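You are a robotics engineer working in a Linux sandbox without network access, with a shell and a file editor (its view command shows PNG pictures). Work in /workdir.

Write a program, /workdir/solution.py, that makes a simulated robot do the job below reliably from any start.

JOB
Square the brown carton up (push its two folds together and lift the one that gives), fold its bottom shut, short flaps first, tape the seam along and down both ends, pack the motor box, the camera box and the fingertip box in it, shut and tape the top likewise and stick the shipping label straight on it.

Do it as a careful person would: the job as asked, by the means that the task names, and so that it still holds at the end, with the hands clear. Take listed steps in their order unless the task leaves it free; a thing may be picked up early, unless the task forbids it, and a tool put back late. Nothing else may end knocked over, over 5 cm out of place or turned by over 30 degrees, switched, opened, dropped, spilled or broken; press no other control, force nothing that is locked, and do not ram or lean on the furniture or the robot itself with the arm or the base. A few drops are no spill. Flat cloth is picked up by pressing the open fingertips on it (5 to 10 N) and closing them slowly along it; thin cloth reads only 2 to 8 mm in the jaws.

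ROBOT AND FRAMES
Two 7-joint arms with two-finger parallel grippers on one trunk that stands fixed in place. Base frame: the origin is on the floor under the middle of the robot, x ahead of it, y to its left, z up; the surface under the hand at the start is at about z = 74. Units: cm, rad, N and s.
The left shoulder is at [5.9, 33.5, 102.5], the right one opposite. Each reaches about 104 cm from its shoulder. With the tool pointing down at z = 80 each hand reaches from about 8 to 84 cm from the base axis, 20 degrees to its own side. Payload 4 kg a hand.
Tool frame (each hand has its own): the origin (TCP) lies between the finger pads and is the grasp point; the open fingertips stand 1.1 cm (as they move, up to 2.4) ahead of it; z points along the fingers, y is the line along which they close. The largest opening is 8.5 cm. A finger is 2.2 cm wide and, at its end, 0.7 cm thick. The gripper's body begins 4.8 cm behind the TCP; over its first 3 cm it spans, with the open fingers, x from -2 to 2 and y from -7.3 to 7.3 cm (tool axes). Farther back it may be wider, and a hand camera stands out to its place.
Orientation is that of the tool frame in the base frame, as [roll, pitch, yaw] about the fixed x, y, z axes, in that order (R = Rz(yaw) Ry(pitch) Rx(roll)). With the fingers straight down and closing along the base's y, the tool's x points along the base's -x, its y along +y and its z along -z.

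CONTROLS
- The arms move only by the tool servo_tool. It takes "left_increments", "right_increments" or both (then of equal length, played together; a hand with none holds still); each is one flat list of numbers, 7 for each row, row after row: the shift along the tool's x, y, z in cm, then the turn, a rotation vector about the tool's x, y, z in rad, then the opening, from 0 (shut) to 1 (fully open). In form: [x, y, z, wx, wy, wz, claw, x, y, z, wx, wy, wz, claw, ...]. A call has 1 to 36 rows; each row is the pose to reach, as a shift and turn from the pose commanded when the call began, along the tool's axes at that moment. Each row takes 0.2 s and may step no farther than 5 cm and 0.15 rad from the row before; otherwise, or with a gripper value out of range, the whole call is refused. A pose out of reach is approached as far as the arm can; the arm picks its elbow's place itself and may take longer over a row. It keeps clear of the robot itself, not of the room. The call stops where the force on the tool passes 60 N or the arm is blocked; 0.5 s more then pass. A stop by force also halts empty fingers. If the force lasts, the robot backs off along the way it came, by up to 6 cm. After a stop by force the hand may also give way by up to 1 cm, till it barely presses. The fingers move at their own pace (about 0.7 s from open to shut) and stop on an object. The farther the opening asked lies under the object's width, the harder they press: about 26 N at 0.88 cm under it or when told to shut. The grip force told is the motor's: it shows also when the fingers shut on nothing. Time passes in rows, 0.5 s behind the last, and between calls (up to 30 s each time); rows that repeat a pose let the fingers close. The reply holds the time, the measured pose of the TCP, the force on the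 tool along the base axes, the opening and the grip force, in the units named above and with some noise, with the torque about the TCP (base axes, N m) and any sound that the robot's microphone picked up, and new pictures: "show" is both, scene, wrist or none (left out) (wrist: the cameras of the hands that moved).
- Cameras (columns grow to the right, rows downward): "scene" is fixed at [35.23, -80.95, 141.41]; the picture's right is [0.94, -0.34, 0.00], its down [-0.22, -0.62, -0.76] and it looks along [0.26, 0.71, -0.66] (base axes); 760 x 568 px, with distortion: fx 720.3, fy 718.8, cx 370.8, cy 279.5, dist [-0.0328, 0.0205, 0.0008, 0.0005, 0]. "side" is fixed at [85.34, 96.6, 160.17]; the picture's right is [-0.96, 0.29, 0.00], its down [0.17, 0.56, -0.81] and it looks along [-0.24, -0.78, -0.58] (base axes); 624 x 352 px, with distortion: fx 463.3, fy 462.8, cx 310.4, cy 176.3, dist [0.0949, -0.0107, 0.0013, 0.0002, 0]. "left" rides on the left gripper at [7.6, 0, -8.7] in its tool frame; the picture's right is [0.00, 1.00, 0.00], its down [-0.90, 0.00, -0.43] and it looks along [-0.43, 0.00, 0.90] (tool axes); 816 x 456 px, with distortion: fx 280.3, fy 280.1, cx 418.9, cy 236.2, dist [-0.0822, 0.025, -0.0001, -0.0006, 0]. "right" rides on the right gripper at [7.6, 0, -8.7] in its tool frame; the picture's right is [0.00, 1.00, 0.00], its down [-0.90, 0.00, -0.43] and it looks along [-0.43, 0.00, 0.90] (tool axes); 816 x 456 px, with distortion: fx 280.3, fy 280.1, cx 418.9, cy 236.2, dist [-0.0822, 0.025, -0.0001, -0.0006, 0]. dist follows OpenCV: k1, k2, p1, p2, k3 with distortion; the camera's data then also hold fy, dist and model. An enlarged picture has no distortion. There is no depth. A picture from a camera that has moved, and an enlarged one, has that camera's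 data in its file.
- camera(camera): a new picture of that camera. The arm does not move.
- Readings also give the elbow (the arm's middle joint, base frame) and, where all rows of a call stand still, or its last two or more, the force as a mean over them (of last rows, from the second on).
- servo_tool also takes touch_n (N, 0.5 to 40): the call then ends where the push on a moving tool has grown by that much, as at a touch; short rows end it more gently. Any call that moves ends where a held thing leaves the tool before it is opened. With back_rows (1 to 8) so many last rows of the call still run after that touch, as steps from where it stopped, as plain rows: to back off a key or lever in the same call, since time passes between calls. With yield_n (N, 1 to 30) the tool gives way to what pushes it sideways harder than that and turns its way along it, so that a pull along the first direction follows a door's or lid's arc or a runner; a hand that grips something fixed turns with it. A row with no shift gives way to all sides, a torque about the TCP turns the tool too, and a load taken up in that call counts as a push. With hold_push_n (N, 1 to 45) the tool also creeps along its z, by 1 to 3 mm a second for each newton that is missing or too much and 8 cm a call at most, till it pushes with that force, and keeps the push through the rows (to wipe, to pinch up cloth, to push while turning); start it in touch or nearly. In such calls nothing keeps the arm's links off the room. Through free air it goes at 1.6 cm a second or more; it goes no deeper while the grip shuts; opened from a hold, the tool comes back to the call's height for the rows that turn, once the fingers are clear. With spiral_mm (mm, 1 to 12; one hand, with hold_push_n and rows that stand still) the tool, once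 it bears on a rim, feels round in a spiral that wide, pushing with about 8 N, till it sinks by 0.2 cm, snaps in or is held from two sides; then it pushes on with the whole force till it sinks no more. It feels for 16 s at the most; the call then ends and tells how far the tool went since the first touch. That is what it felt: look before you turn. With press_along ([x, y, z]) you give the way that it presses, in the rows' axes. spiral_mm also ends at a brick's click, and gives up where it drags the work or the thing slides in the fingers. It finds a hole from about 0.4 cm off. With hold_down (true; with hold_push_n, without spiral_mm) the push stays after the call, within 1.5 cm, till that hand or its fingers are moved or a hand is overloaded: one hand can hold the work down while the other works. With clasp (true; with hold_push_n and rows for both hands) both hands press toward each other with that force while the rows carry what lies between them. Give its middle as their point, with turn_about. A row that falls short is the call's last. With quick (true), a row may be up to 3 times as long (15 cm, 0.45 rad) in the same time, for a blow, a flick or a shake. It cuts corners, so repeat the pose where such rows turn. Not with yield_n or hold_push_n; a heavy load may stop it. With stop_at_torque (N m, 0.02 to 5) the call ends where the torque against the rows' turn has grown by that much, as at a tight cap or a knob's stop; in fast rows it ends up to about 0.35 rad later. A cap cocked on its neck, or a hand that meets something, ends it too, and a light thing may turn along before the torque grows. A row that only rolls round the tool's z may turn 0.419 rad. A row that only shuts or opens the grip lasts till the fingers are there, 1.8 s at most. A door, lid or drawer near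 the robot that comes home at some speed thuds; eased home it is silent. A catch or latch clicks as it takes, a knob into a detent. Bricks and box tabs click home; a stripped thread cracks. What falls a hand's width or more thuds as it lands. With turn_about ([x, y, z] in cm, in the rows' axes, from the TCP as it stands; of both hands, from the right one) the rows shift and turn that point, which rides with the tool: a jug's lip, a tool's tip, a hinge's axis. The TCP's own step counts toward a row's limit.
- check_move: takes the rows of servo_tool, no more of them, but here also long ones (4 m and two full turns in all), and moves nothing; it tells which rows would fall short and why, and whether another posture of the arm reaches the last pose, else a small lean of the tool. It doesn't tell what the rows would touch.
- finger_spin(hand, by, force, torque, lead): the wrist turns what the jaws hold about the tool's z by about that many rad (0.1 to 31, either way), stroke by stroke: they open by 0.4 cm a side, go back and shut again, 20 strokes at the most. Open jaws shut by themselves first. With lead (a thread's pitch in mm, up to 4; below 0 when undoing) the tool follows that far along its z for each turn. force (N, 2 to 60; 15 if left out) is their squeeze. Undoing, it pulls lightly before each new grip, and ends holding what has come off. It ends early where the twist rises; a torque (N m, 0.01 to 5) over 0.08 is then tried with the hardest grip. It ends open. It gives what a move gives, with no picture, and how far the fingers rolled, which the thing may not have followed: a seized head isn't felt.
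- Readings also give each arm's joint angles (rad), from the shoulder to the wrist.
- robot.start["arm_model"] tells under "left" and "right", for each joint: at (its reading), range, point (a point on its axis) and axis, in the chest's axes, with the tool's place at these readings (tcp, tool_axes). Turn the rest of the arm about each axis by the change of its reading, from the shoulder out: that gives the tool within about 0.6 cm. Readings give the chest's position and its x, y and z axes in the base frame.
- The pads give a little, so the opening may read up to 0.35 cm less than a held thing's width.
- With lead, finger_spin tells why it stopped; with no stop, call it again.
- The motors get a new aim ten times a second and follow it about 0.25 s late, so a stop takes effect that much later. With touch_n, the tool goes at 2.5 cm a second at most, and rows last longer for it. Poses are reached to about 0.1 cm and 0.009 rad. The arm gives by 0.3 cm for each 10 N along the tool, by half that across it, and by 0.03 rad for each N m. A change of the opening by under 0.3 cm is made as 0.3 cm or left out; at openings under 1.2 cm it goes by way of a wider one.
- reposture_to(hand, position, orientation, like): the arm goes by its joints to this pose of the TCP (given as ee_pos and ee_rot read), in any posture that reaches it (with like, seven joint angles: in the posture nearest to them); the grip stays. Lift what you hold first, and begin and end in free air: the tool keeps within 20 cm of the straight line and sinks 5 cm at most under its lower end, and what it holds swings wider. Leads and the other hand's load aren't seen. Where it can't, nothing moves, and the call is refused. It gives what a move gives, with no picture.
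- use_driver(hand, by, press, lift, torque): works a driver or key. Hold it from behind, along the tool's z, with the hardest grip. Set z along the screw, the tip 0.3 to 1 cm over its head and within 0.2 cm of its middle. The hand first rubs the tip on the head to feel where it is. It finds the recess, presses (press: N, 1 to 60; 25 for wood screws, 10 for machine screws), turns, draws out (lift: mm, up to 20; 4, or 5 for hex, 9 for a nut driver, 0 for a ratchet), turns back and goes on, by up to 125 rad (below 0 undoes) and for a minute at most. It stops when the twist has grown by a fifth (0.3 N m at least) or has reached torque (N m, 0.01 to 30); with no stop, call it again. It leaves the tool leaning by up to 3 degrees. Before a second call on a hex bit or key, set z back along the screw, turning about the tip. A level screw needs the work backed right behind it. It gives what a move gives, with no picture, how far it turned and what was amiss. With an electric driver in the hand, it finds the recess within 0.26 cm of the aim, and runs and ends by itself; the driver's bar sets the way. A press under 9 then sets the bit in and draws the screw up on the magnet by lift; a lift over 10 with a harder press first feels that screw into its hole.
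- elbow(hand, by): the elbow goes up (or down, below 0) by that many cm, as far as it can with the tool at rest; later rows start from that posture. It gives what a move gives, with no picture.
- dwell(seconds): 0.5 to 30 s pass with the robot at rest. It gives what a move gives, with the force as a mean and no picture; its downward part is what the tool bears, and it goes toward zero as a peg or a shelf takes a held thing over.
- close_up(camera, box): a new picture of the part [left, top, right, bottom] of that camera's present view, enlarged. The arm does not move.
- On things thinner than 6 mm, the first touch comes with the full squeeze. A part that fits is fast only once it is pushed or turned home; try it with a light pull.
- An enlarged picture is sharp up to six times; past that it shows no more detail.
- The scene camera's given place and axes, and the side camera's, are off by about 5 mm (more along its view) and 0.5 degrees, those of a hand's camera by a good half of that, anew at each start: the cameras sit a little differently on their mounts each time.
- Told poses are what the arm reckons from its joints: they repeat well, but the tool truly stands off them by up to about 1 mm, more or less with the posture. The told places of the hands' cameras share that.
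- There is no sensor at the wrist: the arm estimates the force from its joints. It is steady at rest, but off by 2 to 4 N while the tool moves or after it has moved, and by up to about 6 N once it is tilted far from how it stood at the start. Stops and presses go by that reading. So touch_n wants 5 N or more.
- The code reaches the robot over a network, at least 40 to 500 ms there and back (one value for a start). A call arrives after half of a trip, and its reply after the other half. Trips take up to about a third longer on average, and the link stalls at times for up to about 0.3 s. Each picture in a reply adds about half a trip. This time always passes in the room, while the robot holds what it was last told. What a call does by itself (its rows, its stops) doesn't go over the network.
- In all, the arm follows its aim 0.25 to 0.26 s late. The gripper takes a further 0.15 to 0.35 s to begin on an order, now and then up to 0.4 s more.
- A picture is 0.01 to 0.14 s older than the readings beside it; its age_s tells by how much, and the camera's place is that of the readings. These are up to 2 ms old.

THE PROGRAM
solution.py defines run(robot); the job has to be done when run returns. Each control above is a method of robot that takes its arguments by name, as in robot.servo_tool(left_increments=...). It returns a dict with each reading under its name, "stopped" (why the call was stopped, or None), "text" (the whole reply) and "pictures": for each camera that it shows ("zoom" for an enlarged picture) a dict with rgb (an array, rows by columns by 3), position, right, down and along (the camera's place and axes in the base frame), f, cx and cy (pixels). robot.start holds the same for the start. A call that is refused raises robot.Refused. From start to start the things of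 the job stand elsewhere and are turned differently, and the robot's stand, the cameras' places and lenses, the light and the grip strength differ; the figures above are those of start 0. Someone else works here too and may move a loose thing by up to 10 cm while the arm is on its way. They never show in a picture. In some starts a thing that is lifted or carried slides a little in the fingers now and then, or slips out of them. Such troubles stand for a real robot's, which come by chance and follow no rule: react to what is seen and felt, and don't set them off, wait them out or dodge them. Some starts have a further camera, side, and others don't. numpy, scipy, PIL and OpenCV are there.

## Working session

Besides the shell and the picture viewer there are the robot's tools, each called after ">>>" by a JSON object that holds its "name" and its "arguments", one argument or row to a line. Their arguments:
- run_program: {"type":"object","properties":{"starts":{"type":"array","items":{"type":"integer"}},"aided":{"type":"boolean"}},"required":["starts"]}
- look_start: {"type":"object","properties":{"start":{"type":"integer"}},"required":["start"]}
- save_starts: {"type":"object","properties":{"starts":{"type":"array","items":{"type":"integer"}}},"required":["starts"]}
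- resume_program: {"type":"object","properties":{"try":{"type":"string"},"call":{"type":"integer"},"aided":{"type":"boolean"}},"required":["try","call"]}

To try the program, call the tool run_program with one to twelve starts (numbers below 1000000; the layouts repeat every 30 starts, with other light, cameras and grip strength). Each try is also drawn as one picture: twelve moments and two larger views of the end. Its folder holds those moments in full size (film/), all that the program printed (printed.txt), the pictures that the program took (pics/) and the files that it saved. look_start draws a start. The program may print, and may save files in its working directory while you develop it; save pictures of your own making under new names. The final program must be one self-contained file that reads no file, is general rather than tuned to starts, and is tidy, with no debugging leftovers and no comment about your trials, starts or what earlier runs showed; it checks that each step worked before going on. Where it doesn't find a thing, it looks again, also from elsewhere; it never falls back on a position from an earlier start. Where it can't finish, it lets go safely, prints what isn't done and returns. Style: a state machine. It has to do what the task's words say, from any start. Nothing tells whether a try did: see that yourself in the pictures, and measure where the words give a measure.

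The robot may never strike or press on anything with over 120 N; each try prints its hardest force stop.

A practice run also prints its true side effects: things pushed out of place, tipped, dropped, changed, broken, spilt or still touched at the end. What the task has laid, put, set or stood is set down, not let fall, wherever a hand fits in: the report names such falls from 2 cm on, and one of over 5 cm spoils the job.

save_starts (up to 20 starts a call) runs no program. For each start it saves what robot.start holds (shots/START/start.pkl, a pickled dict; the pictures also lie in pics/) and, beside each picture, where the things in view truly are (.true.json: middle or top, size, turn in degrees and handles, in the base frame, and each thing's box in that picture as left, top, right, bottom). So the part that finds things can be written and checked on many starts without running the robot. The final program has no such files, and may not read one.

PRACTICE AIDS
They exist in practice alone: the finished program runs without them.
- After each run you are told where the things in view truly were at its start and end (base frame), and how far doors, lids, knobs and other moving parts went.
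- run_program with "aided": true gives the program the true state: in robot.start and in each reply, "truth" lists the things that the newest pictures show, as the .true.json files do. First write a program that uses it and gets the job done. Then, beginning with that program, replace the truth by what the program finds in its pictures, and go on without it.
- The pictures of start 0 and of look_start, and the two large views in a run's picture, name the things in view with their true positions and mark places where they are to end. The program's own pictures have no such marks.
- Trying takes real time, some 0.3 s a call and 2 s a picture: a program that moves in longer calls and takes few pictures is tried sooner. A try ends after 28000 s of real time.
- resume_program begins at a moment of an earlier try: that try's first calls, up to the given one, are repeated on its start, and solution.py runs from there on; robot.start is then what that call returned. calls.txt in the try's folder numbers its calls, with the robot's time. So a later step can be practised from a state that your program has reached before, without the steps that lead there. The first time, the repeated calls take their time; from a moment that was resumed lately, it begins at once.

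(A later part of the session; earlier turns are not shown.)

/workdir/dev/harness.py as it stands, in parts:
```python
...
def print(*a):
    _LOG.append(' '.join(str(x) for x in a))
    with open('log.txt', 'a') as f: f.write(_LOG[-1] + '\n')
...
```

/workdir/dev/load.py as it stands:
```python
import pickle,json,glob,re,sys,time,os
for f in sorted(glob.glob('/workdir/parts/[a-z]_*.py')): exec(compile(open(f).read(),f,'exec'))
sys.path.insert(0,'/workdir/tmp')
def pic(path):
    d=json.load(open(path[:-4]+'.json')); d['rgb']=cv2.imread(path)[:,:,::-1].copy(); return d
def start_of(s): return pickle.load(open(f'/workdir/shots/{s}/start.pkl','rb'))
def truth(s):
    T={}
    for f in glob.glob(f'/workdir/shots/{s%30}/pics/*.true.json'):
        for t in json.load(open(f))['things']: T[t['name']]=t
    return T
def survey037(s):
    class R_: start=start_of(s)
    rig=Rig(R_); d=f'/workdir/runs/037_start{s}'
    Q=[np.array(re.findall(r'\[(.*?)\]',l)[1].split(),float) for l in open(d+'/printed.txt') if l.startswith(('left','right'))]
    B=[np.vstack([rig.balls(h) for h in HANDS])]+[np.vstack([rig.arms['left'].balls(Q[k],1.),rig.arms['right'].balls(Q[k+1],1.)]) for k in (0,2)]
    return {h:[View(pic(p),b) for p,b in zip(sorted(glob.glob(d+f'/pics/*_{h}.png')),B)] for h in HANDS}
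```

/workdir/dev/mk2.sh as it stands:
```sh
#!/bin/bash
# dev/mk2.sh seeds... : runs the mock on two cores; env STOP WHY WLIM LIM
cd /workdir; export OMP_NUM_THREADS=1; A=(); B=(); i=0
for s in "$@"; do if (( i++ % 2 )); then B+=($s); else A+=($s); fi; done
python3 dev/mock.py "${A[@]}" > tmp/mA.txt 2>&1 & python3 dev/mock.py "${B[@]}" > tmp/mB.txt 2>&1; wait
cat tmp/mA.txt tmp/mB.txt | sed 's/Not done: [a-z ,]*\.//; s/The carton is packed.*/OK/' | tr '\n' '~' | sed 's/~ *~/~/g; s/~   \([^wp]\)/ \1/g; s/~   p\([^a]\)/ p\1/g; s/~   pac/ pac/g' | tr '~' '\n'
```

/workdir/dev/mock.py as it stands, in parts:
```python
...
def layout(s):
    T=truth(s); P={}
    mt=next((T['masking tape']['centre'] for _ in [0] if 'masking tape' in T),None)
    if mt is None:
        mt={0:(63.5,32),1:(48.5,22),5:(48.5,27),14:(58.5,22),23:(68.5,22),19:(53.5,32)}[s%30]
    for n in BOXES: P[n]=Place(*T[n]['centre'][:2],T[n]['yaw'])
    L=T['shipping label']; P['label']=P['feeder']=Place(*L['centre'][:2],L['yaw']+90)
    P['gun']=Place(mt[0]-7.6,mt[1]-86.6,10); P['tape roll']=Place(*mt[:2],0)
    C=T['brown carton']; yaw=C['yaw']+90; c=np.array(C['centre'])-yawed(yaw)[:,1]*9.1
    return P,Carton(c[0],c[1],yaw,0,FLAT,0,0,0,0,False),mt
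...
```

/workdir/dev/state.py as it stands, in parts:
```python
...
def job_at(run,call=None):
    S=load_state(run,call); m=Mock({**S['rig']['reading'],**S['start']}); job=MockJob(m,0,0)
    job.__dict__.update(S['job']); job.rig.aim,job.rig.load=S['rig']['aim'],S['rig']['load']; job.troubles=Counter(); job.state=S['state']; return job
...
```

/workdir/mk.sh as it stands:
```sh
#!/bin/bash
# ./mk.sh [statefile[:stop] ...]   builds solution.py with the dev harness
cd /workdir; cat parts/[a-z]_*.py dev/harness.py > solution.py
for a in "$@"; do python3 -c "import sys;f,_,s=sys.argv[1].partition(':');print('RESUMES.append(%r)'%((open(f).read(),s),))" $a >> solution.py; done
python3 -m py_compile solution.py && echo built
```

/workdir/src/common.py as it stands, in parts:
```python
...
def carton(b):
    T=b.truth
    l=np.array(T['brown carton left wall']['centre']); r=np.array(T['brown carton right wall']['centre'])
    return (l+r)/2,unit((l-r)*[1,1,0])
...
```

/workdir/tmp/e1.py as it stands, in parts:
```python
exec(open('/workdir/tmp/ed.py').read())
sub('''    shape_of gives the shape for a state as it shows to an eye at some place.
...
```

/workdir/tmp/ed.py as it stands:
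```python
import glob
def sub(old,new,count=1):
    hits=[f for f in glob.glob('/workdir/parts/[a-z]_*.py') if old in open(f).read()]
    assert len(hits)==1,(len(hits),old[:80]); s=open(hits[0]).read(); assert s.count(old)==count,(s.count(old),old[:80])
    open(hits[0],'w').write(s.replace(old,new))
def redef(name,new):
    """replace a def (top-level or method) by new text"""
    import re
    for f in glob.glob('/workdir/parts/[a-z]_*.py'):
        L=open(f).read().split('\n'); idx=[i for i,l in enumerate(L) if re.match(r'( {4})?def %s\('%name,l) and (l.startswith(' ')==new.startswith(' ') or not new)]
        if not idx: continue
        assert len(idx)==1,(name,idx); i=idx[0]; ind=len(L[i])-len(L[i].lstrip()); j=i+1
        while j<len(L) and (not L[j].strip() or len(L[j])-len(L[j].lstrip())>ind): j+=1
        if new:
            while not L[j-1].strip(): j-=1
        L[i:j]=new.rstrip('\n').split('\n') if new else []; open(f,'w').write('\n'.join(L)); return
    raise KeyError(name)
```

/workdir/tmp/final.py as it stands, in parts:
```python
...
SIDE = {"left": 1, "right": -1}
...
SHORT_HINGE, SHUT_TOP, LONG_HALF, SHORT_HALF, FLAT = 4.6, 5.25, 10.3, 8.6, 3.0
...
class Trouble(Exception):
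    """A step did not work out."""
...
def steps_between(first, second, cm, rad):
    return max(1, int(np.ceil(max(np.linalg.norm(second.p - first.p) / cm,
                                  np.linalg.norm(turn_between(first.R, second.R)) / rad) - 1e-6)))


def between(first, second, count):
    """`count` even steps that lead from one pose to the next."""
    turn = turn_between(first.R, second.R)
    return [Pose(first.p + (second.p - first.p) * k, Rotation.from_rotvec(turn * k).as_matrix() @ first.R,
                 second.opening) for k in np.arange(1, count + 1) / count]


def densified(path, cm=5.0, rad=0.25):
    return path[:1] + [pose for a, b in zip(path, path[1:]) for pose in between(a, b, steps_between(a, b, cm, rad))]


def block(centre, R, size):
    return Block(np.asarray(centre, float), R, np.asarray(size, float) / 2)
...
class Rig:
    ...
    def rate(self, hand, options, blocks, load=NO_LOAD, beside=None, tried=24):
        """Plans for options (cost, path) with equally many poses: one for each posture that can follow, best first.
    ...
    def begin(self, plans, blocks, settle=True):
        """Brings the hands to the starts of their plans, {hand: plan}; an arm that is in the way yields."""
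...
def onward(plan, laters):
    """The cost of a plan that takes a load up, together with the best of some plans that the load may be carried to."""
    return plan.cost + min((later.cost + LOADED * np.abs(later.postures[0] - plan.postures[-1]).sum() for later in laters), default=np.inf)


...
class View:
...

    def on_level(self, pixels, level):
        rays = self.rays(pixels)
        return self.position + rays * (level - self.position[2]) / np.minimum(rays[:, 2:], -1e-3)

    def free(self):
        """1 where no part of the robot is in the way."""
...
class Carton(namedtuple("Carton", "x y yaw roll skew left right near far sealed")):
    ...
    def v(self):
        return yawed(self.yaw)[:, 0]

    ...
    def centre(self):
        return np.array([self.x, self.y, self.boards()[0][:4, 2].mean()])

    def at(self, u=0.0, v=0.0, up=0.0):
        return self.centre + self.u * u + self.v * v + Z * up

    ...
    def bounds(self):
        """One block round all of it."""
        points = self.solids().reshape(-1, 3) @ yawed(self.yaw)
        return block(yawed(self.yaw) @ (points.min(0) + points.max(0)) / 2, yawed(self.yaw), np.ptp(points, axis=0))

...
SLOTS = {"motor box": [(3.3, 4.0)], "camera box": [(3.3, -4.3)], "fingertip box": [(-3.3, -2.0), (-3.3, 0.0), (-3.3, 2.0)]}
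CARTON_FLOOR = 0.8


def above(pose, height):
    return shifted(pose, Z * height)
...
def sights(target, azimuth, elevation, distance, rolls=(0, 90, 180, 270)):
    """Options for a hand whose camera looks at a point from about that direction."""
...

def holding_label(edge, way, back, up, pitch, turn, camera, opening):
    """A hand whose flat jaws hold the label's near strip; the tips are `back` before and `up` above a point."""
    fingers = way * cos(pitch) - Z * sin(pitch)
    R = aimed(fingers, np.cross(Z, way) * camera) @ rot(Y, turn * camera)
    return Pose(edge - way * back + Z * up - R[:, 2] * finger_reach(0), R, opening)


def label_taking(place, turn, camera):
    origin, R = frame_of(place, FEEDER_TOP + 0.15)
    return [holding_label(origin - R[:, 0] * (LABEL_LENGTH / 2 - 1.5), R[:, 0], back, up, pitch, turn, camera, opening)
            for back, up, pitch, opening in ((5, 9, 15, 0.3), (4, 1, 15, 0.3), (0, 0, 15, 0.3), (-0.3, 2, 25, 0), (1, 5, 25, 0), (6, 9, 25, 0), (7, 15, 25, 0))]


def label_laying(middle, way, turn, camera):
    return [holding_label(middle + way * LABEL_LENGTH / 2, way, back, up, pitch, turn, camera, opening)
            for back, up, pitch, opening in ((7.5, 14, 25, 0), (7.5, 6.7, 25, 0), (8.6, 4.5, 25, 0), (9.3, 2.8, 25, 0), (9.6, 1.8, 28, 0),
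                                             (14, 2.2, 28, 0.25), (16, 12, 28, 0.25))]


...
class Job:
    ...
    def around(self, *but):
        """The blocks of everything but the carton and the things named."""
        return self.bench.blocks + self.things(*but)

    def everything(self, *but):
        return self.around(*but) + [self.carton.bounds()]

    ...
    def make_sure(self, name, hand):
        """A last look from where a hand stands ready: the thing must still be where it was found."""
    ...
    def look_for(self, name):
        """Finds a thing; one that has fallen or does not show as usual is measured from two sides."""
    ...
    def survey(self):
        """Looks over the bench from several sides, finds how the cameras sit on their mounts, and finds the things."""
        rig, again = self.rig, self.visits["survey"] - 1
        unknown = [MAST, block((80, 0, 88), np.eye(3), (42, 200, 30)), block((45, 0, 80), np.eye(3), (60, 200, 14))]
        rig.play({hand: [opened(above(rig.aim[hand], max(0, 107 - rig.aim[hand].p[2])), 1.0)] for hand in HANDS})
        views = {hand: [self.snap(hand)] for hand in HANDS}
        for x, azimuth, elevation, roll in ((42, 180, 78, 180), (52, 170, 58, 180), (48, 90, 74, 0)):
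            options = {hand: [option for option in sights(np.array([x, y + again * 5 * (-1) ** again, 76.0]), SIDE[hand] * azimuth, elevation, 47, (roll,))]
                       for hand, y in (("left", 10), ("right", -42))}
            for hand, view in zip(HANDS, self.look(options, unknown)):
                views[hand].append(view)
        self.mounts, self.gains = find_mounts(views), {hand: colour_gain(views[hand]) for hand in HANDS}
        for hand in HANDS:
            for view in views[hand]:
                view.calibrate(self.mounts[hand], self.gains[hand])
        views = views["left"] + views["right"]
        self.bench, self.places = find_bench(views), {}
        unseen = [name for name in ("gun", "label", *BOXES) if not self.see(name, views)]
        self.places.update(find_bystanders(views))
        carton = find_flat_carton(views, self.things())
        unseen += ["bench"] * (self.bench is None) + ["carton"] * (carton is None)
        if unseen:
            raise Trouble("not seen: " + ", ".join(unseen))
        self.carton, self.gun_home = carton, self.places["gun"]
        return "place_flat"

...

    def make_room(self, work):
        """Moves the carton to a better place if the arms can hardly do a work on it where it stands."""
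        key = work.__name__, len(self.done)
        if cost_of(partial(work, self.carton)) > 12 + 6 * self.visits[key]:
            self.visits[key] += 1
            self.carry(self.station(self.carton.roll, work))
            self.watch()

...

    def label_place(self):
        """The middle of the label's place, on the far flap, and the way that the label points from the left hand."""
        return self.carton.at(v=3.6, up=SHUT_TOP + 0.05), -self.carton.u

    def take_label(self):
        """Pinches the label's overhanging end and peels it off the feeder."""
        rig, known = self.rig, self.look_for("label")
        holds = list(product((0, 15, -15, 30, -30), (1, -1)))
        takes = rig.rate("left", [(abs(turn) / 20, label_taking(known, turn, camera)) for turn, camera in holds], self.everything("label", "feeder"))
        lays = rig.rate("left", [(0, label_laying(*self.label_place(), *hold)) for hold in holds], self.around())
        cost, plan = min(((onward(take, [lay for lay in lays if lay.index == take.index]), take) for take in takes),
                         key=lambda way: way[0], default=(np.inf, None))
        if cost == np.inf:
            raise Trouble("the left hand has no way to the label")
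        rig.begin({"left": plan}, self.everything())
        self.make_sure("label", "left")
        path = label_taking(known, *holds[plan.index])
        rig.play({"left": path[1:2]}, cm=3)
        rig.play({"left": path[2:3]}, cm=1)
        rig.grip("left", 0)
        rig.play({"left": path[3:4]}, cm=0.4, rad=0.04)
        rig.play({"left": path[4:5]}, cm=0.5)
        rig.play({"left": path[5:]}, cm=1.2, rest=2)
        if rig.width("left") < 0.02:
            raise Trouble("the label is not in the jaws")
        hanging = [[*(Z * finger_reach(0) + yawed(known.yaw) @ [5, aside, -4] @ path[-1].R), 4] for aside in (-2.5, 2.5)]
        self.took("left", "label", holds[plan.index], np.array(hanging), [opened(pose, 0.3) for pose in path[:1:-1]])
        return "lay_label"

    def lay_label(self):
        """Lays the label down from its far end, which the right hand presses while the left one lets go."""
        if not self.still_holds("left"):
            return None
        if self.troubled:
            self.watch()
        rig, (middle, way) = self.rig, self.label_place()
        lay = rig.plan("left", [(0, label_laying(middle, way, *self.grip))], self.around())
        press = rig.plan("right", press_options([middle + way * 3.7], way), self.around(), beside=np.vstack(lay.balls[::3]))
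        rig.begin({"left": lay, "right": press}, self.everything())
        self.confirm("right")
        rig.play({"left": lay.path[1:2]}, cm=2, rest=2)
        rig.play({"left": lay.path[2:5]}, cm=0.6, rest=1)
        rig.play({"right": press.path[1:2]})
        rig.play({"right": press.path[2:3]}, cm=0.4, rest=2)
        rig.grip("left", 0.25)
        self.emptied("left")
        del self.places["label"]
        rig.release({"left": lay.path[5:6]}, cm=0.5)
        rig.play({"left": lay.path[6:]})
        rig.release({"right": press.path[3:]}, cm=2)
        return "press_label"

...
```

```bash
cd /workdir; ls -d runs/*_start5 runs/*_start18 | tail -8; cat > tmp/h13.py <<'EOF'
exec(open('/workdir/dev/state.py').read())
P,C,mt=layout(5); print(mt,{k:np.round(v[:3],1).tolist() for k,v in P.items()},np.round(C[:3],1))
EOF
python3 tmp/h13.py; (WHY=take_label WLIM=0 python3 dev/mock.py 18 2>&1 | cut -c1-300 > tmp/m18.txt &) ; WHY=opening_plans,squaring_plans STOP=turn python3 dev/mock.py 5 2>&1 | cut -c1-260 | head -40; sleep 30; cat tmp/m18.txt
```

```text
runs/040_start5
runs/045_start18
runs/045_start5
(48.5, 27) {'motor box': [36.3, 6.5, 38.0], 'camera box': [44.8, 17.2, 98.0], 'fingertip box': [38.1, -4.6, -24.0], 'label': [49.1, 0.4, 5.0], 'feeder': [49.1, 0.4, 5.0], 'gun': [40.9, -59.6, 10.0], 'tape roll': [48.5, 27.0, 0.0]} [ 43.1 -33.4  11. ]
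== 5    why ['opening_plans'] right cost [] opt 4 gap -0.8 step 4.3 block -0.8 [ 44. -58.  77.] [10. 10.  6.] ball 12 [ 49. -52.  80.   1.] beside 99.0 strain 0.0 reach 43-51 [-0.   0.6  0.6  1.6 -0.3  1.  -0.7]
   why ['opening_plans'] right cost [] opt 4 gap -0.8 step 4.3 block -0.8 [ 44. -58.  77.] [10. 10.  6.] ball 12 [ 49. -52.  80.   1.] beside 99.0 strain 0.0 reach 43-53 [-0.   0.6  0.6  1.6 -0.3  1.  -0.7]
   why ['opening_plans'] right cost [] opt 4 gap -0.8 step 4.3 block -0.8 [ 44. -58.  77.] [10. 10.  6.] ball 12 [ 49. -52.  80.   1.] beside 99.0 strain 0.0 reach 43-54 [-0.   0.6  0.6  1.6 -0.3  1.  -0.7]
   why ['opening_plans'] right cost [] opt 4 gap -0.8 step 4.3 block -0.8 [ 44. -58.  77.] [10. 10.  6.] ball 12 [ 49. -52.  80.   1.] beside 99.0 strain 0.0 reach 43-56 [-0.   0.6  0.6  1.6 -0.3  1.  -0.7]
   why ['opening_plans'] left cost [] opt 12 gap -0.3 step 2.0 block -0.3 [38. -5. 76.] [9. 4. 3.] ball 4 [38. -7. 77.  1.] beside 99.0 strain 0.0 reach 44-53 [ 1.2  0.6  0.6  1.6 -0.5  1.  -2. ]
   why ['squaring_plans'] left cost [] opt 6 gap -5.8 step 0.0 block -5.6 [ -4.   0. 125.] [  7.   7. 110.] ball 40 [ -1.  -2. 127.   5.] beside 99.0 strain 0.0 reach 57-57 [1.8 0.8 0.1 1.4 0.9 1.  1.2]
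   why ['squaring_plans'] left cost [] opt 6 gap -3.2 step 0.0 block 3.1 [ -4.   0. 125.] [  7.   7. 110.] ball 38 [  5. -10. 118.   5.] beside 99.0 strain 0.0 reach 52-53 [ 1.3  0.9 -0.9  1.6  1.5  1.5  0.9]
   why ['squaring_plans'] left cost [] opt 8 gap -3.6 step 0.7 block 1.6 [ 25. -22.  79.] [ 9. 17.  0.] ball 6 [ 18. -25.  82.   1.] beside 99.0 strain 0.4 reach 51-53 [ 1.5  1.1 -0.8  1.6  1.7  1.7 -2.5]
   why ['opening_plans'] left cost [] opt 1 gap -0.5 step 2.0 block -0.5 [38. -5. 76.] [9. 4. 3.] ball 10 [42. -7. 77.  1.] beside 99.0 strain 0.0 reach 39-56 [ 1.3  0.8  1.   1.5 -0.8  1.2 -1.7]
   why ['opening_plans'] right cost 5.3 opt 3 gap 0.6 step 2.0 block 0.6 [ 44. -58.  77.] [10. 10.  6.] ball 18 [ 37. -53.  81.   1.] beside 99.0 strain 0.6 reach 32-40 [-1.2  1.  -1.3  2.3 -1.8 -1.2  0.5]
   why ['squaring_plans'] left cost [] opt 6 gap -2.2 step 0.0 block -0.2 [ -4.   0. 125.] [  7.   7. 110.] ball 38 [  2.  -8. 120.   5.] beside 99.0 strain 0.0 reach 51-52 [ 1.5  0.8 -0.5  1.6  1.3  1.2  0.9]
   why ['squaring_plans'] left cost [] opt 6 gap -5.0 step 13.0 block 1.1 [ 28. -24.  79.] [ 9. 17.  0.] ball 3 [ 23. -29.  79.   1.] beside 99.0 strain 0.0 reach 56-57 [ 1.3  1.  -0.9  1.4  1.5  1.5  0.9]
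   why ['squaring_plans'] right cost 9.4 opt 7 gap 0.2 step 3.0 block 0.2 [ 44. -58.  77.] [10. 10.  6.] ball 1 [ 38. -55.  80.   1.] beside 99.0 strain 0.4 reach 32-49 [-0.9  0.9 -1.6  2.2  1.   1.   0.5]
   why ['opening_plans'] left cost [] opt 1 gap -0.8 step 9.0 block -0.8 [49.  0. 82.] [11.  9.  0.] ball 32 [42.  1. 81.  2.] beside 99.0 strain 0.0 reach 40-57 [ 1.4  1.   1.3  1.4 -1.1  1.5 -1.5]
   why ['opening_plans'] right cost 8.5 opt 3 gap 0.2 step 2.0 block 0.2 [ 44. -58.  77.] [10. 10.  6.] ball 18 [ 38. -53.  81.   1.] beside 99.0 strain 0.4 reach 33-41 [-1.2  1.  -1.3  2.2 -1.8 -1.2  0.6]
   why ['squaring_plans'] left cost [] opt 8 gap -2.7 step 0.7 block 1.6 [ 26. -22.  79.] [ 9. 17.  0.] ball 6 [ 19. -25.  82.   1.] beside 99.0 strain 0.3 reach 50-52 [ 1.4  1.1 -0.8  1.7  1.7  1.7 -2.5]
   why ['squaring_plans'] left cost [] opt 7 gap -7.1 step 13.0 block 1.1 [ 27. -27.  79.] [ 9. 17.  0.] ball 3 [ 22. -32.  79.   1.] beside 99.0 strain 0.0 reach 59-60 [ 1.4  1.1 -0.8  1.3  1.5  1.6  1. ]
   why ['opening_plans'] left cost [] opt 12 gap -0.3 step 2.0 block -0.3 [38. -5. 76.] [9. 4. 3.] ball 4 [38. -7. 77.  1.] beside 99.0 strain 0.0 reach 42-53 [ 1.2  0.6  0.6  1.6 -0.5  1.  -2. ]
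   why ['squaring_plans'] left cost [] opt 6 gap -6.7 step 0.0 block 3.6 [ 25. -38.  91.] [ 9. 21.  0.] ball 1 [ 17. -29.  89.   1.] beside 99.0 strain 0.0 reach 56-57 [ 1.3  1.  -0.9  1.4  1.5  1.5  1. ]
   why ['squaring_plans'] left cost [] opt 8 gap -3.1 step 0.7 block 1.6 [ 25. -22.  79.] [ 9. 17.  0.] ball 6 [ 18. -25.  82.   1.] beside 99.0 strain 0.4 reach 50-52 [ 1.5  1.1 -0.8  1.7  1.7  1.7 -2.5]
   why ['opening_plans'] left cost [] opt 3 gap -1.0 step 2.0 block -1.0 [38. -5. 76.] [9. 4. 3.] ball 3 [42. -6. 76.  1.] beside 99.0 strain 0.0 reach 37-55 [ 0.2  1.  -1.3  1.4  1.   1.3  0.2]
   why ['squaring_plans'] left cost [] opt 6 gap -3.7 step 0.0 block 3.3 [ -4.   0. 125.] [  7.   7. 110.] ball 38 [  5. -10. 118.   5.] beside 99.0 strain 0.0 reach 53-54 [ 1.3  0.9 -0.9  1.6  1.5  1.5  0.9]
   why ['squaring_plans'] left cost [] opt 6 gap -0.6 step 0.0 block 1.8 [ -4.   0. 125.] [  7.   7. 110.] ball 38 [  5.  -7. 119.   5.] beside 99.0 strain 0.0 reach 49-50 [ 1.2  0.9 -0.9  1.7  1.5  1.5  0.8]
   why ['opening_plans'] left cost [] opt 9 gap -0.0 step 9.0 block -0.0 [49.  0. 82.] [11.  9.  0.] ball 32 [42. -2. 81.  2.] beside 99.0 strain 0.0 reach 41-57 [ 1.4  1.   1.3  1.4 -1.1  1.5 -1.5]
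   why ['squaring_plans'] left cost [] opt 8 gap -4.7 step 0.7 block -1.6 [ -4.   0. 125.] [  7.   7. 110.] ball 40 [  1.  -6. 117.   5.] beside 99.0 strain 0.0 reach 52-54 [ 1.7  0.9 -0.4  1.6  1.5  1.4 -2.5]
place_flat: there is no room to open the carton
Not done: square the carton, fold the bottom shut, tape the bottom, pack the motor box, pack the camera box, pack the fingertip box, shut the top, tape the top, stick the label on.
   
   sim 9 s, 4 calls, cpu 95
== 18    why ['take_label'] left cost 6.5 opt 6 gap 3.9 step 2.0 block 9.2 [ 46. -12.  79.] [19. 23. 10.] ball 28 [42. 10. 85.  2.] beside 99.0 strain 4.7 reach 26-32 [ 0.8  0.7 -0.5  2.5  1.7  1.5  1.8]
   why ['take_label'] left cost 0.2 opt 4 gap 6.1 step 5.0 block 6.1 [56. 16. 82.] [11.  9.  0.] ball 20 [46.  9. 87.  2.] beside 99.0 strain 0.0 reach 41-45 [-0.1  0.7 -0.6  1.8 -1.3  0.8  0.7]
take_label: the left hand has no way to the label
Not done: stick the label on.
   open_up.l2:0.5 open_up.r0:2.1 square.l10:2.5 square.r0:0.1 @90(46,-12,18)[20, 13] turn.l24:1.7 turn.r9:2.4 fold_short.l0:1.4 fold_short.r0:0.4 fold_bottom.l0:1.0 fold_bottom.r0:1.1 fetch_gun.r0:3.2 tape.l3:2.0 tape.r0:3.8 hold_down.l4:0.2 hold_down.l30:0.6 return_gun.r0:7.5 @0(44,-24,0)[11, 15, 7
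   sim 798 s, 310 calls, cpu 82
```

```bash
cd /workdir; grep -E "^(==|[a-z]|  > (watch|station|see|find|plan))|STOP" runs/045_start5/log.txt | cut -c1-200 | head -24; echo; grep -E "^(==|[a-z]|  > (watch|station|see|find|plan))|STOP" runs/045_start18/log.txt | cut -c1-200 | grep -A8 -E "take_label|station"|tail -32; python3 - <<'EOF'
exec(open('/workdir/dev/state.py').read())
j=job_at('045_start5',20); print(j.bench.front,[ (b.centre.round(),(2*b.half).round()) for b in j.bench.blocks],{k:np.round(v[:3],1).tolist() for k,v in j.places.items()})
EOF
```

```text
== survey  call 0  t 0  cpu 1
  > find_bench 29.0
  > see gun True Place(50.9 -64.7 9.4) true ([50.9, -64.6, 76.9], 10.0)
  > see label True Place(49.2 0.2 5.2) true ([49.1, 0.4, 81.5], -85.0)
  > see motor box True Place(36.5 6.3 38.9) true ([36.3, 6.5, 76.0], 38.0)
  > see camera box True Place(45.0 17.1 96.6) true ([44.8, 17.2, 75.7], 98.0)
  > see fingertip box True Place(38.2 -4.9 155.5) true ([38.1, -4.6, 75.5], -24.0)
  > find_flat_carton Carton(43.2 -33.3 11.2 0.0 3.0 0.0 0.0 0.0 0.0 0.0)
== place_flat  call 15  t 43  cpu 5
  > plan left #3 cost 0.4
  > plan right #1 cost 0.3
== place_flat  call 24  t 88  cpu 35
  > watch Carton(46.3 -35.5 -0.2 0.0 3.0 0.0 0.0 0.0 0.0 0.0) true ([46.2, -35.5, 74.7], 0.0, 'bbf:0 btf:0 bw:178 fbf:0 ftf:0 lbf:0 ltf:0 lw:2 rbf:0 rtf:0 rw:2')
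== open_up  call 28  t 95  cpu 43
  > plan left #13 cost 3.2
  > plan right #3 cost 1.9
== square  call 39  t 146  cpu 51
  > watch Carton(46.2 -34.1 -0.2 0.0 30.0 0.0 0.0 0.0 0.0 0.0) true ([46.2, -34.1, 79.0], 0.0, 'bbf:0 btf:0 bw:150 fbf:0 lbf:0 ltf:0 lw:30 rbf:-0 rtf:-0 rw:30')
  > plan left #8 cost 2.8
  > plan right #0 cost 0.6
== square  call 58  t 188  cpu 55
  > watch Carton(46.7 -25.9 0.2 0.0 92.6 0.0 0.0 0.0 0.0 0.0) true ([46.6, -25.8, 83.4], 1.0, 'bbf:0 btf:0 bw:88 fbf:-0 lbf:0 ltf:0 lw:92 rbf:0 rtf:0 rw:92')
== turn  call 65  t 198  cpu 55
  > station Carton(48.0 -26.0 18.0 90.0 92.6 0.0 0.0 0.0 0.0 0.0)

  > plan right #4 cost 2.3
== turn  call 64  t 214  cpu 23
  > watch Carton(47.9 -16.0 18.2 90.0 93.0 0.0 0.0 0.0 0.0 0.0) true ([48.0, -16.1, 88.2], 19.0, 'bbf:0 btf:0 bw:92 fbf:0 ftf:0 lbf:0 ltf:0 lw:88 rbf:-0 rtf:-0 rw:88')
== fold_short  call 68  t 226  cpu 24
  > watch Carton(47.9 -16.0 18.2 90.0 93.0 -0.5 0.9 0.0 0.0 0.0) true ([48.0, -16.1, 88.2], 19.0, 'bbf:0 bw:92 fbf:0 ftf:0 lbf:0 ltf:0 lw:88 rbf:-0 rtf:-0 rw:88')
  > plan left #0 cost 1.4
  > plan right #0 cost 1.1
--
  > station Carton(40.0 -18.0 0.0 0.0 93.0 -0.5 1.0 0.0 0.2 1.0)
  > plan left #20 cost 1.6
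  > plan right #9 cost 2.0
== turn  call 194  t 531  cpu 47
  > watch Carton(40.1 -17.4 0.4 0.0 93.0 -0.5 1.0 0.0 0.2 1.0) true ([40.0, -18.0, 83.4], 0.0, 'bbf:90 btf:1 bw:92 fbf:90 lbf:92 ltf:-0 lw:88 rbf:92 rtf:-0 rw:88')
  > station Carton(48.0 -12.0 18.0 -90.0 93.0 6.8 2.5 3.5 26.2 1.0)
  > plan left #20 cost 3.4
  > plan right #18 cost 1.2
== turn  call 209  t 591  cpu 73
  > watch Carton(48.0 -11.8 17.0 -90.0 93.0 6.8 2.5 3.5 26.2 1.0) true ([48.2, -12.1, 79.2], 18.0, 'bbf:90 btf:1 bw:92 fbf:90 ftf:1 lbf:90 ltf:-0 lw:88 rbf:90 rtf:-0 rw:88')
== pack  call 215  t 601  cpu 74
  > see motor box True Place(32.7 12.8 4.0) true ([32.5, 12.9, 76.0], -176.0)
  > plan left #12 cost 0.7
  > see motor box True Place(32.5 12.8 4.0) true ([32.5, 12.9, 76.0], -176.0)
--
== take_label  call 466  t 1207  cpu 99
  > see label True Place(55.8 15.8 -16.1) true ([55.7, 15.8, 81.5], -106.0)
  > plan left #6 cost 6.6
  > see label True Place(55.7 15.8 -15.8) true ([55.7, 15.8, 81.5], -106.0)
== lay_label  call 478  t 1234  cpu 100
  > plan left #0 cost 3.2
  > plan right #0 cost 0.2
== press_label  call 492  t 1266  cpu 101
  > plan right #0 cost 0.0
29.0 [(array([ 73., -26.,  87.]), array([ 1., 42., 28.])), (array([120.,   0., 120.]), array([ 60., 300., 120.])), (array([ -4.,   0., 125.]), array([  7.,   7., 110.])), (array([104.,   0.,  80.]), array([ 60., 300.,  13.])), (array([69., 89., 80.]), array([80., 80., 13.])), (array([  69., -117.,   80.]), array([80., 80., 13.]))] {'gun': [50.9, -64.7, 9.4], 'label': [49.2, 0.2, 5.2], 'feeder': [49.2, 0.2, 5.2], 'motor box': [36.5, 6.4, 38.9], 'camera box': [45.0, 17.0, 96.6], 'fingertip box': [38.2, -4.9, 155.5], 'tape roll': [58.5, 22.0, 0.0]}
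```

```bash
cd /workdir; sed -i 's/5:(48.5,27)/5:(58.5,22)/' dev/mock.py; cat > tmp/e2.py <<'EOF'
exec(open('/workdir/tmp/ed.py').read())
sub('''    def label_place(self):
        """The middle of the label's place, on the far flap, and the way that the label points from the left hand."""
        return self.carton.at(v=3.6, up=SHUT_TOP + 0.05), -self.carton.u

    def take_label(self):
        """Pinches the label's overhanging end and peels it off the feeder."""
        rig, known = self.rig, self.look_for("label")
        holds = list(product((0, 15, -15, 30, -30), (1, -1)))
        takes = rig.rate("left", [(abs(turn) / 20, label_taking(known, turn, camera)) for turn, camera in holds], self.everything("label", "feeder"))
        lays = rig.rate("left", [(0, label_laying(*self.label_place(), *hold)) for hold in holds], self.around())
        cost, plan = min(((onward(take, [lay for lay in lays if lay.index == take.index]), take) for take in takes),
                         key=lambda way: way[0], default=(np.inf, None))
        if cost == np.inf:
            raise Trouble("the left hand has no way to the label")
        rig.begin({"left": plan}, self.everything())
        self.make_sure("label", "left")
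        path = label_taking(known, *holds[plan.index])
''','''    def label_plans(self, carton):
        """The plan to take the label, by a hold in which it can also be laid on; its cost is that of both."""
        takings = [(abs(turn) / 20, label_taking(self.places["label"], turn, camera)) for turn, camera in LABEL_HOLDS]
        takes = self.rig.rate("left", takings, self.around("label", "feeder") + [carton.bounds()])
        lays = self.rig.rate("left", [(0, label_laying(*label_place(carton), *hold)) for hold in LABEL_HOLDS], self.around())
        plans = [take._replace(cost=onward(take, [lay for lay in lays if lay.index == take.index])) for take in takes]
        if not any(plan.cost < np.inf for plan in plans):
            raise Trouble("the left hand has no way to the label")
        return {"left": min(plans, key=lambda plan: plan.cost)}

    def take_label(self):
        """Pinches the label's overhanging end and peels it off the feeder."""
        rig, known = self.rig, self.look_for("label")
        self.make_room(self.label_plans, 16)
        plan = self.label_plans(self.carton)["left"]
        rig.begin({"left": plan}, self.everything())
        self.make_sure("label", "left")
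        path = plan.path
''')
sub("holds[plan.index], np.array(hanging)","LABEL_HOLDS[plan.index], np.array(hanging)")
sub('''        rig, (middle, way) = self.rig, self.label_place()
        lay =''','''        rig, (middle, way) = self.rig, label_place(self.carton)
        lay =''')
sub('''        rig, (middle, way) = self.rig, self.label_place()
        plan =''','''        rig, (middle, way) = self.rig, label_place(self.carton)
        plan =''')
sub('''def holding_label(edge''','''def label_place(carton):
    """The middle of the label's place, on the far flap, and the way that the label points from the left hand."""
    return carton.at(v=3.6, up=SHUT_TOP + 0.05), -carton.u


def holding_label(edge''')
sub('''CARTON_FLOOR = 0.8
''','''CARTON_FLOOR = 0.8
# How the label may be held: the hand's turn against it, and the camera's side.
LABEL_HOLDS = list(product((0, 15, -15, 30, -30), (1, -1)))
''')
sub("def make_room(self, work):","def make_room(self, work, hard=12):")
sub("> 12 + 6 * self.visits[key]","> hard + 6 * self.visits[key]")
sub('''def densified(path, cm=5.0, rad=0.25):
    return path[:1] + [pose for a, b in zip(path, path[1:]) for pose in between(a, b, steps_between(a, b, cm, rad))]


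''','')
sub('''    def on_level(self, pixels, level):
        rays = self.rays(pixels)
        return self.position + rays * (level - self.position[2]) / np.minimum(rays[:, 2:], -1e-3)

''','')
sub("options = {hand: [option for option in sights(np.array([x, y + again * 5 * (-1) ** again, 76.0]), SIDE[hand] * azimuth, elevation, 47, (roll,))]","options = {hand: sights(np.array([x, y + again * 5 * (-1) ** again, 76.0]), SIDE[hand] * azimuth, elevation, 47, (roll,))")
EOF
python3 tmp/e2.py; sed -i -e :a -e '/^\n*$/{$d;N;ba' -e '}' parts/*.py; ./mk.sh; LIM=5 dev/mk2.sh 18 5 4 9 | cut -c1-420
```

```text
built
== 18 OK @90(46,-12,18)[20, 13] return_gun.r0:7.5 @0(44,-24,0)[11, 15, 7] @-90(46,-12,18)[99, 30, 99, 99, 99, 99, 99, 30] turn.l20:9.2 return_gun.r0:7.2 @-90(48,-24,0)[11, 13, 13, 10, 13, 10, 99, 10] take_label.l6:8.4 sim 894 s, 348 calls, cpu 104
== 4 OK @90(46,-12,18)[20, 13] return_gun.r0:7.5 @0(44,-24,0)[11, 17, 7] @-90(46,-12,18)[99, 29, 99, 99, 99, 99, 99, 37] turn.l20:9.0 return_gun.r0:7.2 take_label.l3:10.5 sim 854 s, 341 calls, cpu 98
== 5 OK @90(48,-26,18)[17] @0(46,-26,7)[8] @-90(48,-26,18)[31, 99, 99, 35, 99, 99, 99, 99] turn.r13:5.6 sim 844 s, 334 calls, cpu 124
== 9 OK @90(52,-18,18)[16] @0(46,-20,7)[6] @-90(52,-12,18)[28, 25, 22] sim 845 s, 314 calls, cpu 69
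```

```bash
cd /workdir; for r in 044 045 046 047; do echo $r $(ls -d runs/${r}_* | sed 's/.*start//' | sort -n); done; ./mk.sh; cp -r parts parts_056; tail -3 solution.py
```

```text
044 0 3 7 11 17 21
045 1 2 4 5 7 9 11 13 18 23 24 27
046 23
047 6 8 10 12 14 15 16 19 20 22 25 26
built
    sys.stdout.write('\n'.join([l[:110] for l in _LOG if not l.startswith((' ', '=='))][-5:])[-420:] + '\n')
STOP_AT = None
INJECT, SALT = {}, 0
```

>>> {"name": "run_program", "arguments": {
  "starts": [118,119,108,94,90,93,91,101,111,113,117,114],
  "aided": false
}}

```text
start 118: the program ran to its end; ended at 1065 s after 464 calls; force stops 0; side effects: none; picture: runs/056_start118/film.png
truly, at the start (base frame, cm): brown carton middle [42.5, -10.9, 74.2], turned -90.0 degrees; motor box middle [32.2, 6.7, 76.0], turned 94.0 degrees; brown carton inside top [38.0, -10.9, 83.4], turned -90.0 degrees; camera box middle [39.4, 26.4, 75.7], turned 67.0 degrees; fingertip box middle [30.9, 19.4, 75.5], turned 66.0 degrees; shipping label middle [54.0, 13.0, 81.5], turned -90.0 degrees; brown carton back top flap middle [52.2, -29.1, 75.2], turned to 0.0 degrees (shut 90.0, open 0.0); brown carton back wall middle [42.5, -29.1, 75.2], turned to 178.0 degrees (shut 90.0, open 0.0); brown carton right top flap middle [51.8, -31.0, 74.5], turned to -0.0 degrees (shut 90.0, open 0.0); label feeder middle [56.6, 13.0, 77.7], turned -90.0 degrees; brown carton right wall middle [42.5, -31.0, 74.5], turned to 2.0 degrees (shut 90.0, open 0.0); masking tape middle [53.5, 32.0, 75.2], turned -90.0 degrees; brown carton front top flap middle [52.2, -10.9, 74.2], turned to 0.0 degrees (shut 90.0, open 0.0); brown carton left top flap middle [51.8, -9.0, 74.9], turned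 to 0.0 degrees (shut 90.0, open 0.0); brown carton left wall middle [42.5, -9.0, 74.9], turned to 2.0 degrees (shut 90.0, open 0.0); brown carton back bottom flap middle [32.8, -29.1, 75.2], turned to 0.0 degrees (shut 90.0, open 0.0)
truly, at the end (base frame, cm): brown carton middle [57.5, -15.4, 79.2], turned -75.0 degrees; motor box middle [51.4, -13.9, 76.7], turned 15.0 degrees; brown carton inside top [48.6, -17.9, 74.8], turned -75.0 degrees; camera box middle [43.7, -15.8, 76.5], turned -164.0 degrees; fingertip box middle [47.5, -21.6, 76.2], turned 15.0 degrees; shipping label middle [51.9, -17.1, 84.5], turned -164.0 degrees; brown carton right top flap middle [50.3, -24.5, 83.9], turned to 89.9 degrees (shut 90.0, open 0.0); red tape gun middle [45.8, -54.8, 76.9], turned 9.0 degrees; brown carton right wall middle [51.6, -28.9, 79.2], turned to 88.5 degrees (shut 90.0, open 0.0); brown carton back top flap middle [44.2, -19.5, 84.3], turned to 90.1 degrees (shut 90.0, open 0.0); masking tape middle [53.5, 32.0, 75.2], turned -90.0 degrees; brown carton back wall middle [39.7, -20.8, 79.2], turned to 91.5 degrees (shut 90.0, open 0.0); brown carton front top flap middle [53.1, -16.6, 84.3], turned to 90.2 degrees (shut 90.0, open 0.0); pen pot middle [47.5, -72.0, 78.9], turned -90.0 degrees; brown carton right bottom flap middle [50.3, -24.5, 74.5], turned to 89.7 degrees (shut 90.0, open 0.0); brown carton left top flap middle [47.0, -11.7, 83.9], turned to 89.9 degrees (shut 90.0, open 0.0)
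truly, parts that move: brown carton back top flap turns from 90 (shut) to 0 (open) degrees: 0 at the start, 0 to 90.4 on the way, 90.1 at the end; brown carton back wall turns from 90 (shut) to 0 (open) degrees: 178 at the start, 45 to 178 on the way, 91.5 at the end; brown carton right top flap turns from 90 (shut) to 0 (open) degrees: -0 at the start, -0 to 112.8 on the way, 89.9 at the end; brown carton right wall turns from 90 (shut) to 0 (open) degrees: 2 at the start, 2 to 135 on the way, 88.5 at the end; brown carton front top flap turns from 90 (shut) to 0 (open) degrees: 0 at the start, 0 to 90.3 on the way, 90.2 at the end; brown carton left top flap turns from 90 (shut) to 0 (open) degrees: 0 at the start, 0 to 112.9 on the way, 89.9 at the end; brown carton left wall turns from 90 (shut) to 0 (open) degrees: 2 at the start, 2 to 135 on the way, 88.5 at the end; brown carton back bottom flap turns from 90 (shut) to 0 (open) degrees: 0 at the start, 0 to 90.4 on the way, 90 at the end
pack: the camera box is not in the jaws
The carton is packed, taped and labelled.

start 119: the program ran to its end; ended at 1437 s after 589 calls; force stops 0; side effects: none; picture: runs/056_start119/film.png
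truly, at the start (base frame, cm): brown carton middle [45.1, -19.7, 74.2], turned -99.0 degrees; motor box middle [37.3, 1.8, 76.0], turned -164.0 degrees; brown carton inside top [40.7, -19.1, 83.4], turned -99.0 degrees; camera box middle [39.4, 25.4, 75.7], turned -99.0 degrees; fingertip box middle [49.4, 15.1, 75.5], turned -128.0 degrees; shipping label middle [59.8, 10.2, 81.5], turned -79.0 degrees; label feeder middle [62.3, 10.8, 77.7], turned -79.0 degrees; brown carton back top flap middle [52.0, -39.2, 75.2], turned to 0.0 degrees (shut 90.0, open 0.0); brown carton right top flap middle [51.3, -41.0, 74.5], turned to -0.0 degrees (shut 90.0, open 0.0); brown carton back wall middle [42.4, -37.7, 75.2], turned to 178.0 degrees (shut 90.0, open 0.0); masking tape middle [58.5, 27.0, 75.2], turned -90.0 degrees; brown carton right wall middle [42.1, -39.6, 74.5], turned to 2.0 degrees (shut 90.0, open 0.0); brown carton front top flap middle [54.7, -21.2, 74.2], turned to 0.0 degrees (shut 90.0, open 0.0); brown carton left top flap middle [54.6, -19.3, 74.9], turned to 0.0 degrees (shut 90.0, open 0.0); brown carton back bottom flap middle [32.8, -36.3, 75.2], turned to 0.0 degrees (shut 90.0, open 0.0); brown carton left wall middle [45.4, -17.9, 74.9], turned to 2.0 degrees (shut 90.0, open 0.0)
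truly, at the end (base frame, cm): brown carton middle [57.6, -15.5, 79.2], turned -74.0 degrees; motor box middle [51.6, -13.8, 76.7], turned -164.0 degrees; brown carton inside top [48.6, -17.9, 74.8], turned -74.0 degrees; camera box middle [43.7, -15.9, 76.5], turned 16.0 degrees; fingertip box middle [47.5, -21.9, 76.2], turned -165.0 degrees; shipping label middle [52.3, -17.2, 84.5], turned -165.0 degrees; brown carton right top flap middle [50.3, -24.5, 83.9], turned to 89.9 degrees (shut 90.0, open 0.0); brown carton right wall middle [51.7, -28.9, 79.2], turned to 88.6 degrees (shut 90.0, open 0.0); brown carton back top flap middle [44.2, -19.6, 84.3], turned to 90.1 degrees (shut 90.0, open 0.0); red tape gun middle [50.8, -59.8, 76.9], turned 9.0 degrees; brown carton back wall middle [39.8, -20.8, 79.2], turned to 91.4 degrees (shut 90.0, open 0.0); brown carton front top flap middle [53.1, -16.7, 84.3], turned to 90.1 degrees (shut 90.0, open 0.0); masking tape middle [58.5, 27.0, 75.2], turned -90.0 degrees; brown carton left top flap middle [47.0, -11.8, 83.9], turned to 89.9 degrees (shut 90.0, open 0.0)
truly, parts that move: brown carton back top flap turns from 90 (shut) to 0 (open) degrees: 0 at the start, -0.1 to 90.4 on the way, 90.1 at the end; brown carton right top flap turns from 90 (shut) to 0 (open) degrees: -0 at the start, -0 to 113.4 on the way, 89.9 at the end; brown carton back wall turns from 90 (shut) to 0 (open) degrees: 178 at the start, 45 to 178 on the way, 91.4 at the end; brown carton right wall turns from 90 (shut) to 0 (open) degrees: 2 at the start, 2 to 135 on the way, 88.6 at the end; brown carton front top flap turns from 90 (shut) to 0 (open) degrees: 0 at the start, 0 to 90.3 on the way, 90.1 at the end; brown carton left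 top flap turns from 90 (shut) to 0 (open) degrees: 0 at the start, 0 to 112.6 on the way, 89.9 at the end; brown carton back bottom flap turns from 90 (shut) to 0 (open) degrees: 0 at the start, 0 to 90.4 on the way, 90 at the end; brown carton left wall turns from 90 (shut) to 0 (open) degrees: 2 at the start, 2 to 135 on the way, 88.6 at the end
pack: the camera box has been moved
pack: the fingertip box has been moved
return_gun: the right arm has no way to do it
The gun has slipped from the jaws.
The carton is packed, taped and labelled.

start 108: the program ran to its end; ended at 1340 s after 517 calls; force stops 0; side effects: none; picture: runs/056_start108/film.png
truly, at the start (base frame, cm): brown carton middle [40.2, -11.1, 74.2], turned -93.0 degrees; motor box middle [32.5, 12.9, 76.0], turned -176.0 degrees; brown carton inside top [35.7, -10.9, 83.4], turned -93.0 degrees; camera box middle [42.6, 31.3, 75.7], turned 10.0 degrees; fingertip box middle [33.5, 22.3, 75.5], turned -31.0 degrees; shipping label middle [55.7, 15.8, 81.5], turned -106.0 degrees; brown carton back top flap middle [49.0, -29.7, 75.2], turned to 0.0 degrees (shut 90.0, open 0.0); brown carton front top flap middle [49.8, -11.6, 74.2], turned to 0.0 degrees (shut 90.0, open 0.0); brown carton left top flap middle [49.5, -9.6, 74.9], turned to 0.0 degrees (shut 90.0, open 0.0); brown carton right top flap middle [48.5, -31.6, 74.5], turned to -0.0 degrees (shut 90.0, open 0.0); brown carton back wall middle [39.3, -29.3, 75.2], turned to 178.0 degrees (shut 90.0, open 0.0); brown carton left wall middle [40.2, -9.2, 74.9], turned to 2.0 degrees (shut 90.0, open 0.0); brown carton right wall middle [39.2, -31.2, 74.5], turned to 2.0 degrees (shut 90.0, open 0.0); leaflet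 middle [77.8, -19.0, 87.3], turned -100.0 degrees; brown carton back bottom flap middle [29.7, -28.9, 75.2], turned to 0.0 degrees (shut 90.0, open 0.0); brown carton left bottom flap middle [31.0, -8.8, 74.9], turned to 0.0 degrees (shut 90.0, open 0.0)
truly, at the end (base frame, cm): brown carton middle [55.0, -15.2, 79.2], turned -73.0 degrees; motor box middle [49.3, -13.5, 76.7], turned -164.0 degrees; brown carton inside top [46.2, -17.9, 74.8], turned -73.0 degrees; camera box middle [41.5, -15.8, 76.5], turned 17.0 degrees; fingertip box middle [49.1, -20.4, 76.2], turned 17.0 degrees; shipping label middle [49.6, -17.0, 84.5], turned -164.0 degrees; red tape gun middle [46.0, -49.7, 76.9], turned 10.0 degrees; brown carton right top flap middle [48.0, -24.6, 83.9], turned to 90.0 degrees (shut 90.0, open 0.0); brown carton right wall middle [49.5, -28.9, 79.2], turned to 88.0 degrees (shut 90.0, open 0.0); brown carton back top flap middle [41.9, -19.9, 84.3], turned to 90.2 degrees (shut 90.0, open 0.0); masking tape middle [53.5, 37.0, 75.2], turned -90.0 degrees; pen pot middle [47.5, -67.0, 78.9], turned -90.0 degrees; brown carton back wall middle [37.5, -21.2, 79.2], turned to 92.0 degrees (shut 90.0, open 0.0); brown carton front top flap middle [50.6, -16.6, 84.3], turned to 90.2 degrees (shut 90.0, open 0.0); brown carton right bottom flap middle [48.0, -24.6, 74.5], turned to 89.7 degrees (shut 90.0, open 0.0); brown carton left top flap middle [44.5, -11.9, 83.9], turned to 90.0 degrees (shut 90.0, open 0.0)
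truly, parts that move: brown carton back top flap turns from 90 (shut) to 0 (open) degrees: 0 at the start, -0.5 to 90.3 on the way, 90.2 at the end; brown carton front top flap turns from 90 (shut) to 0 (open) degrees: 0 at the start, 0 to 90.3 on the way, 90.2 at the end; brown carton left top flap turns from 90 (shut) to 0 (open) degrees: 0 at the start, 0 to 113.6 on the way, 90 at the end; brown carton right top flap turns from 90 (shut) to 0 (open) degrees: -0 at the start, -0 to 113.2 on the way, 90 at the end; brown carton back wall turns from 90 (shut) to 0 (open) degrees: 178 at the start, 45 to 178 on the way, 92 at the end; brown carton left wall turns from 90 (shut) to 0 (open) degrees: 2 at the start, 2 to 135 on the way, 88 at the end; brown carton right wall turns from 90 (shut) to 0 (open) degrees: 2 at the start, 2 to 135 on the way, 88 at the end; brown carton back bottom flap turns from 90 (shut) to 0 (open) degrees: 0 at the start, -1.1 to 90.4 on the way, 90 at the end
turn: it found no way there; nothing moved
The motor box has slipped from the jaws.
pack: stopped in row 4 (right hand): the force on the tool changed by as much as was asked; the commanded pose
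The carton is packed, taped and labelled.

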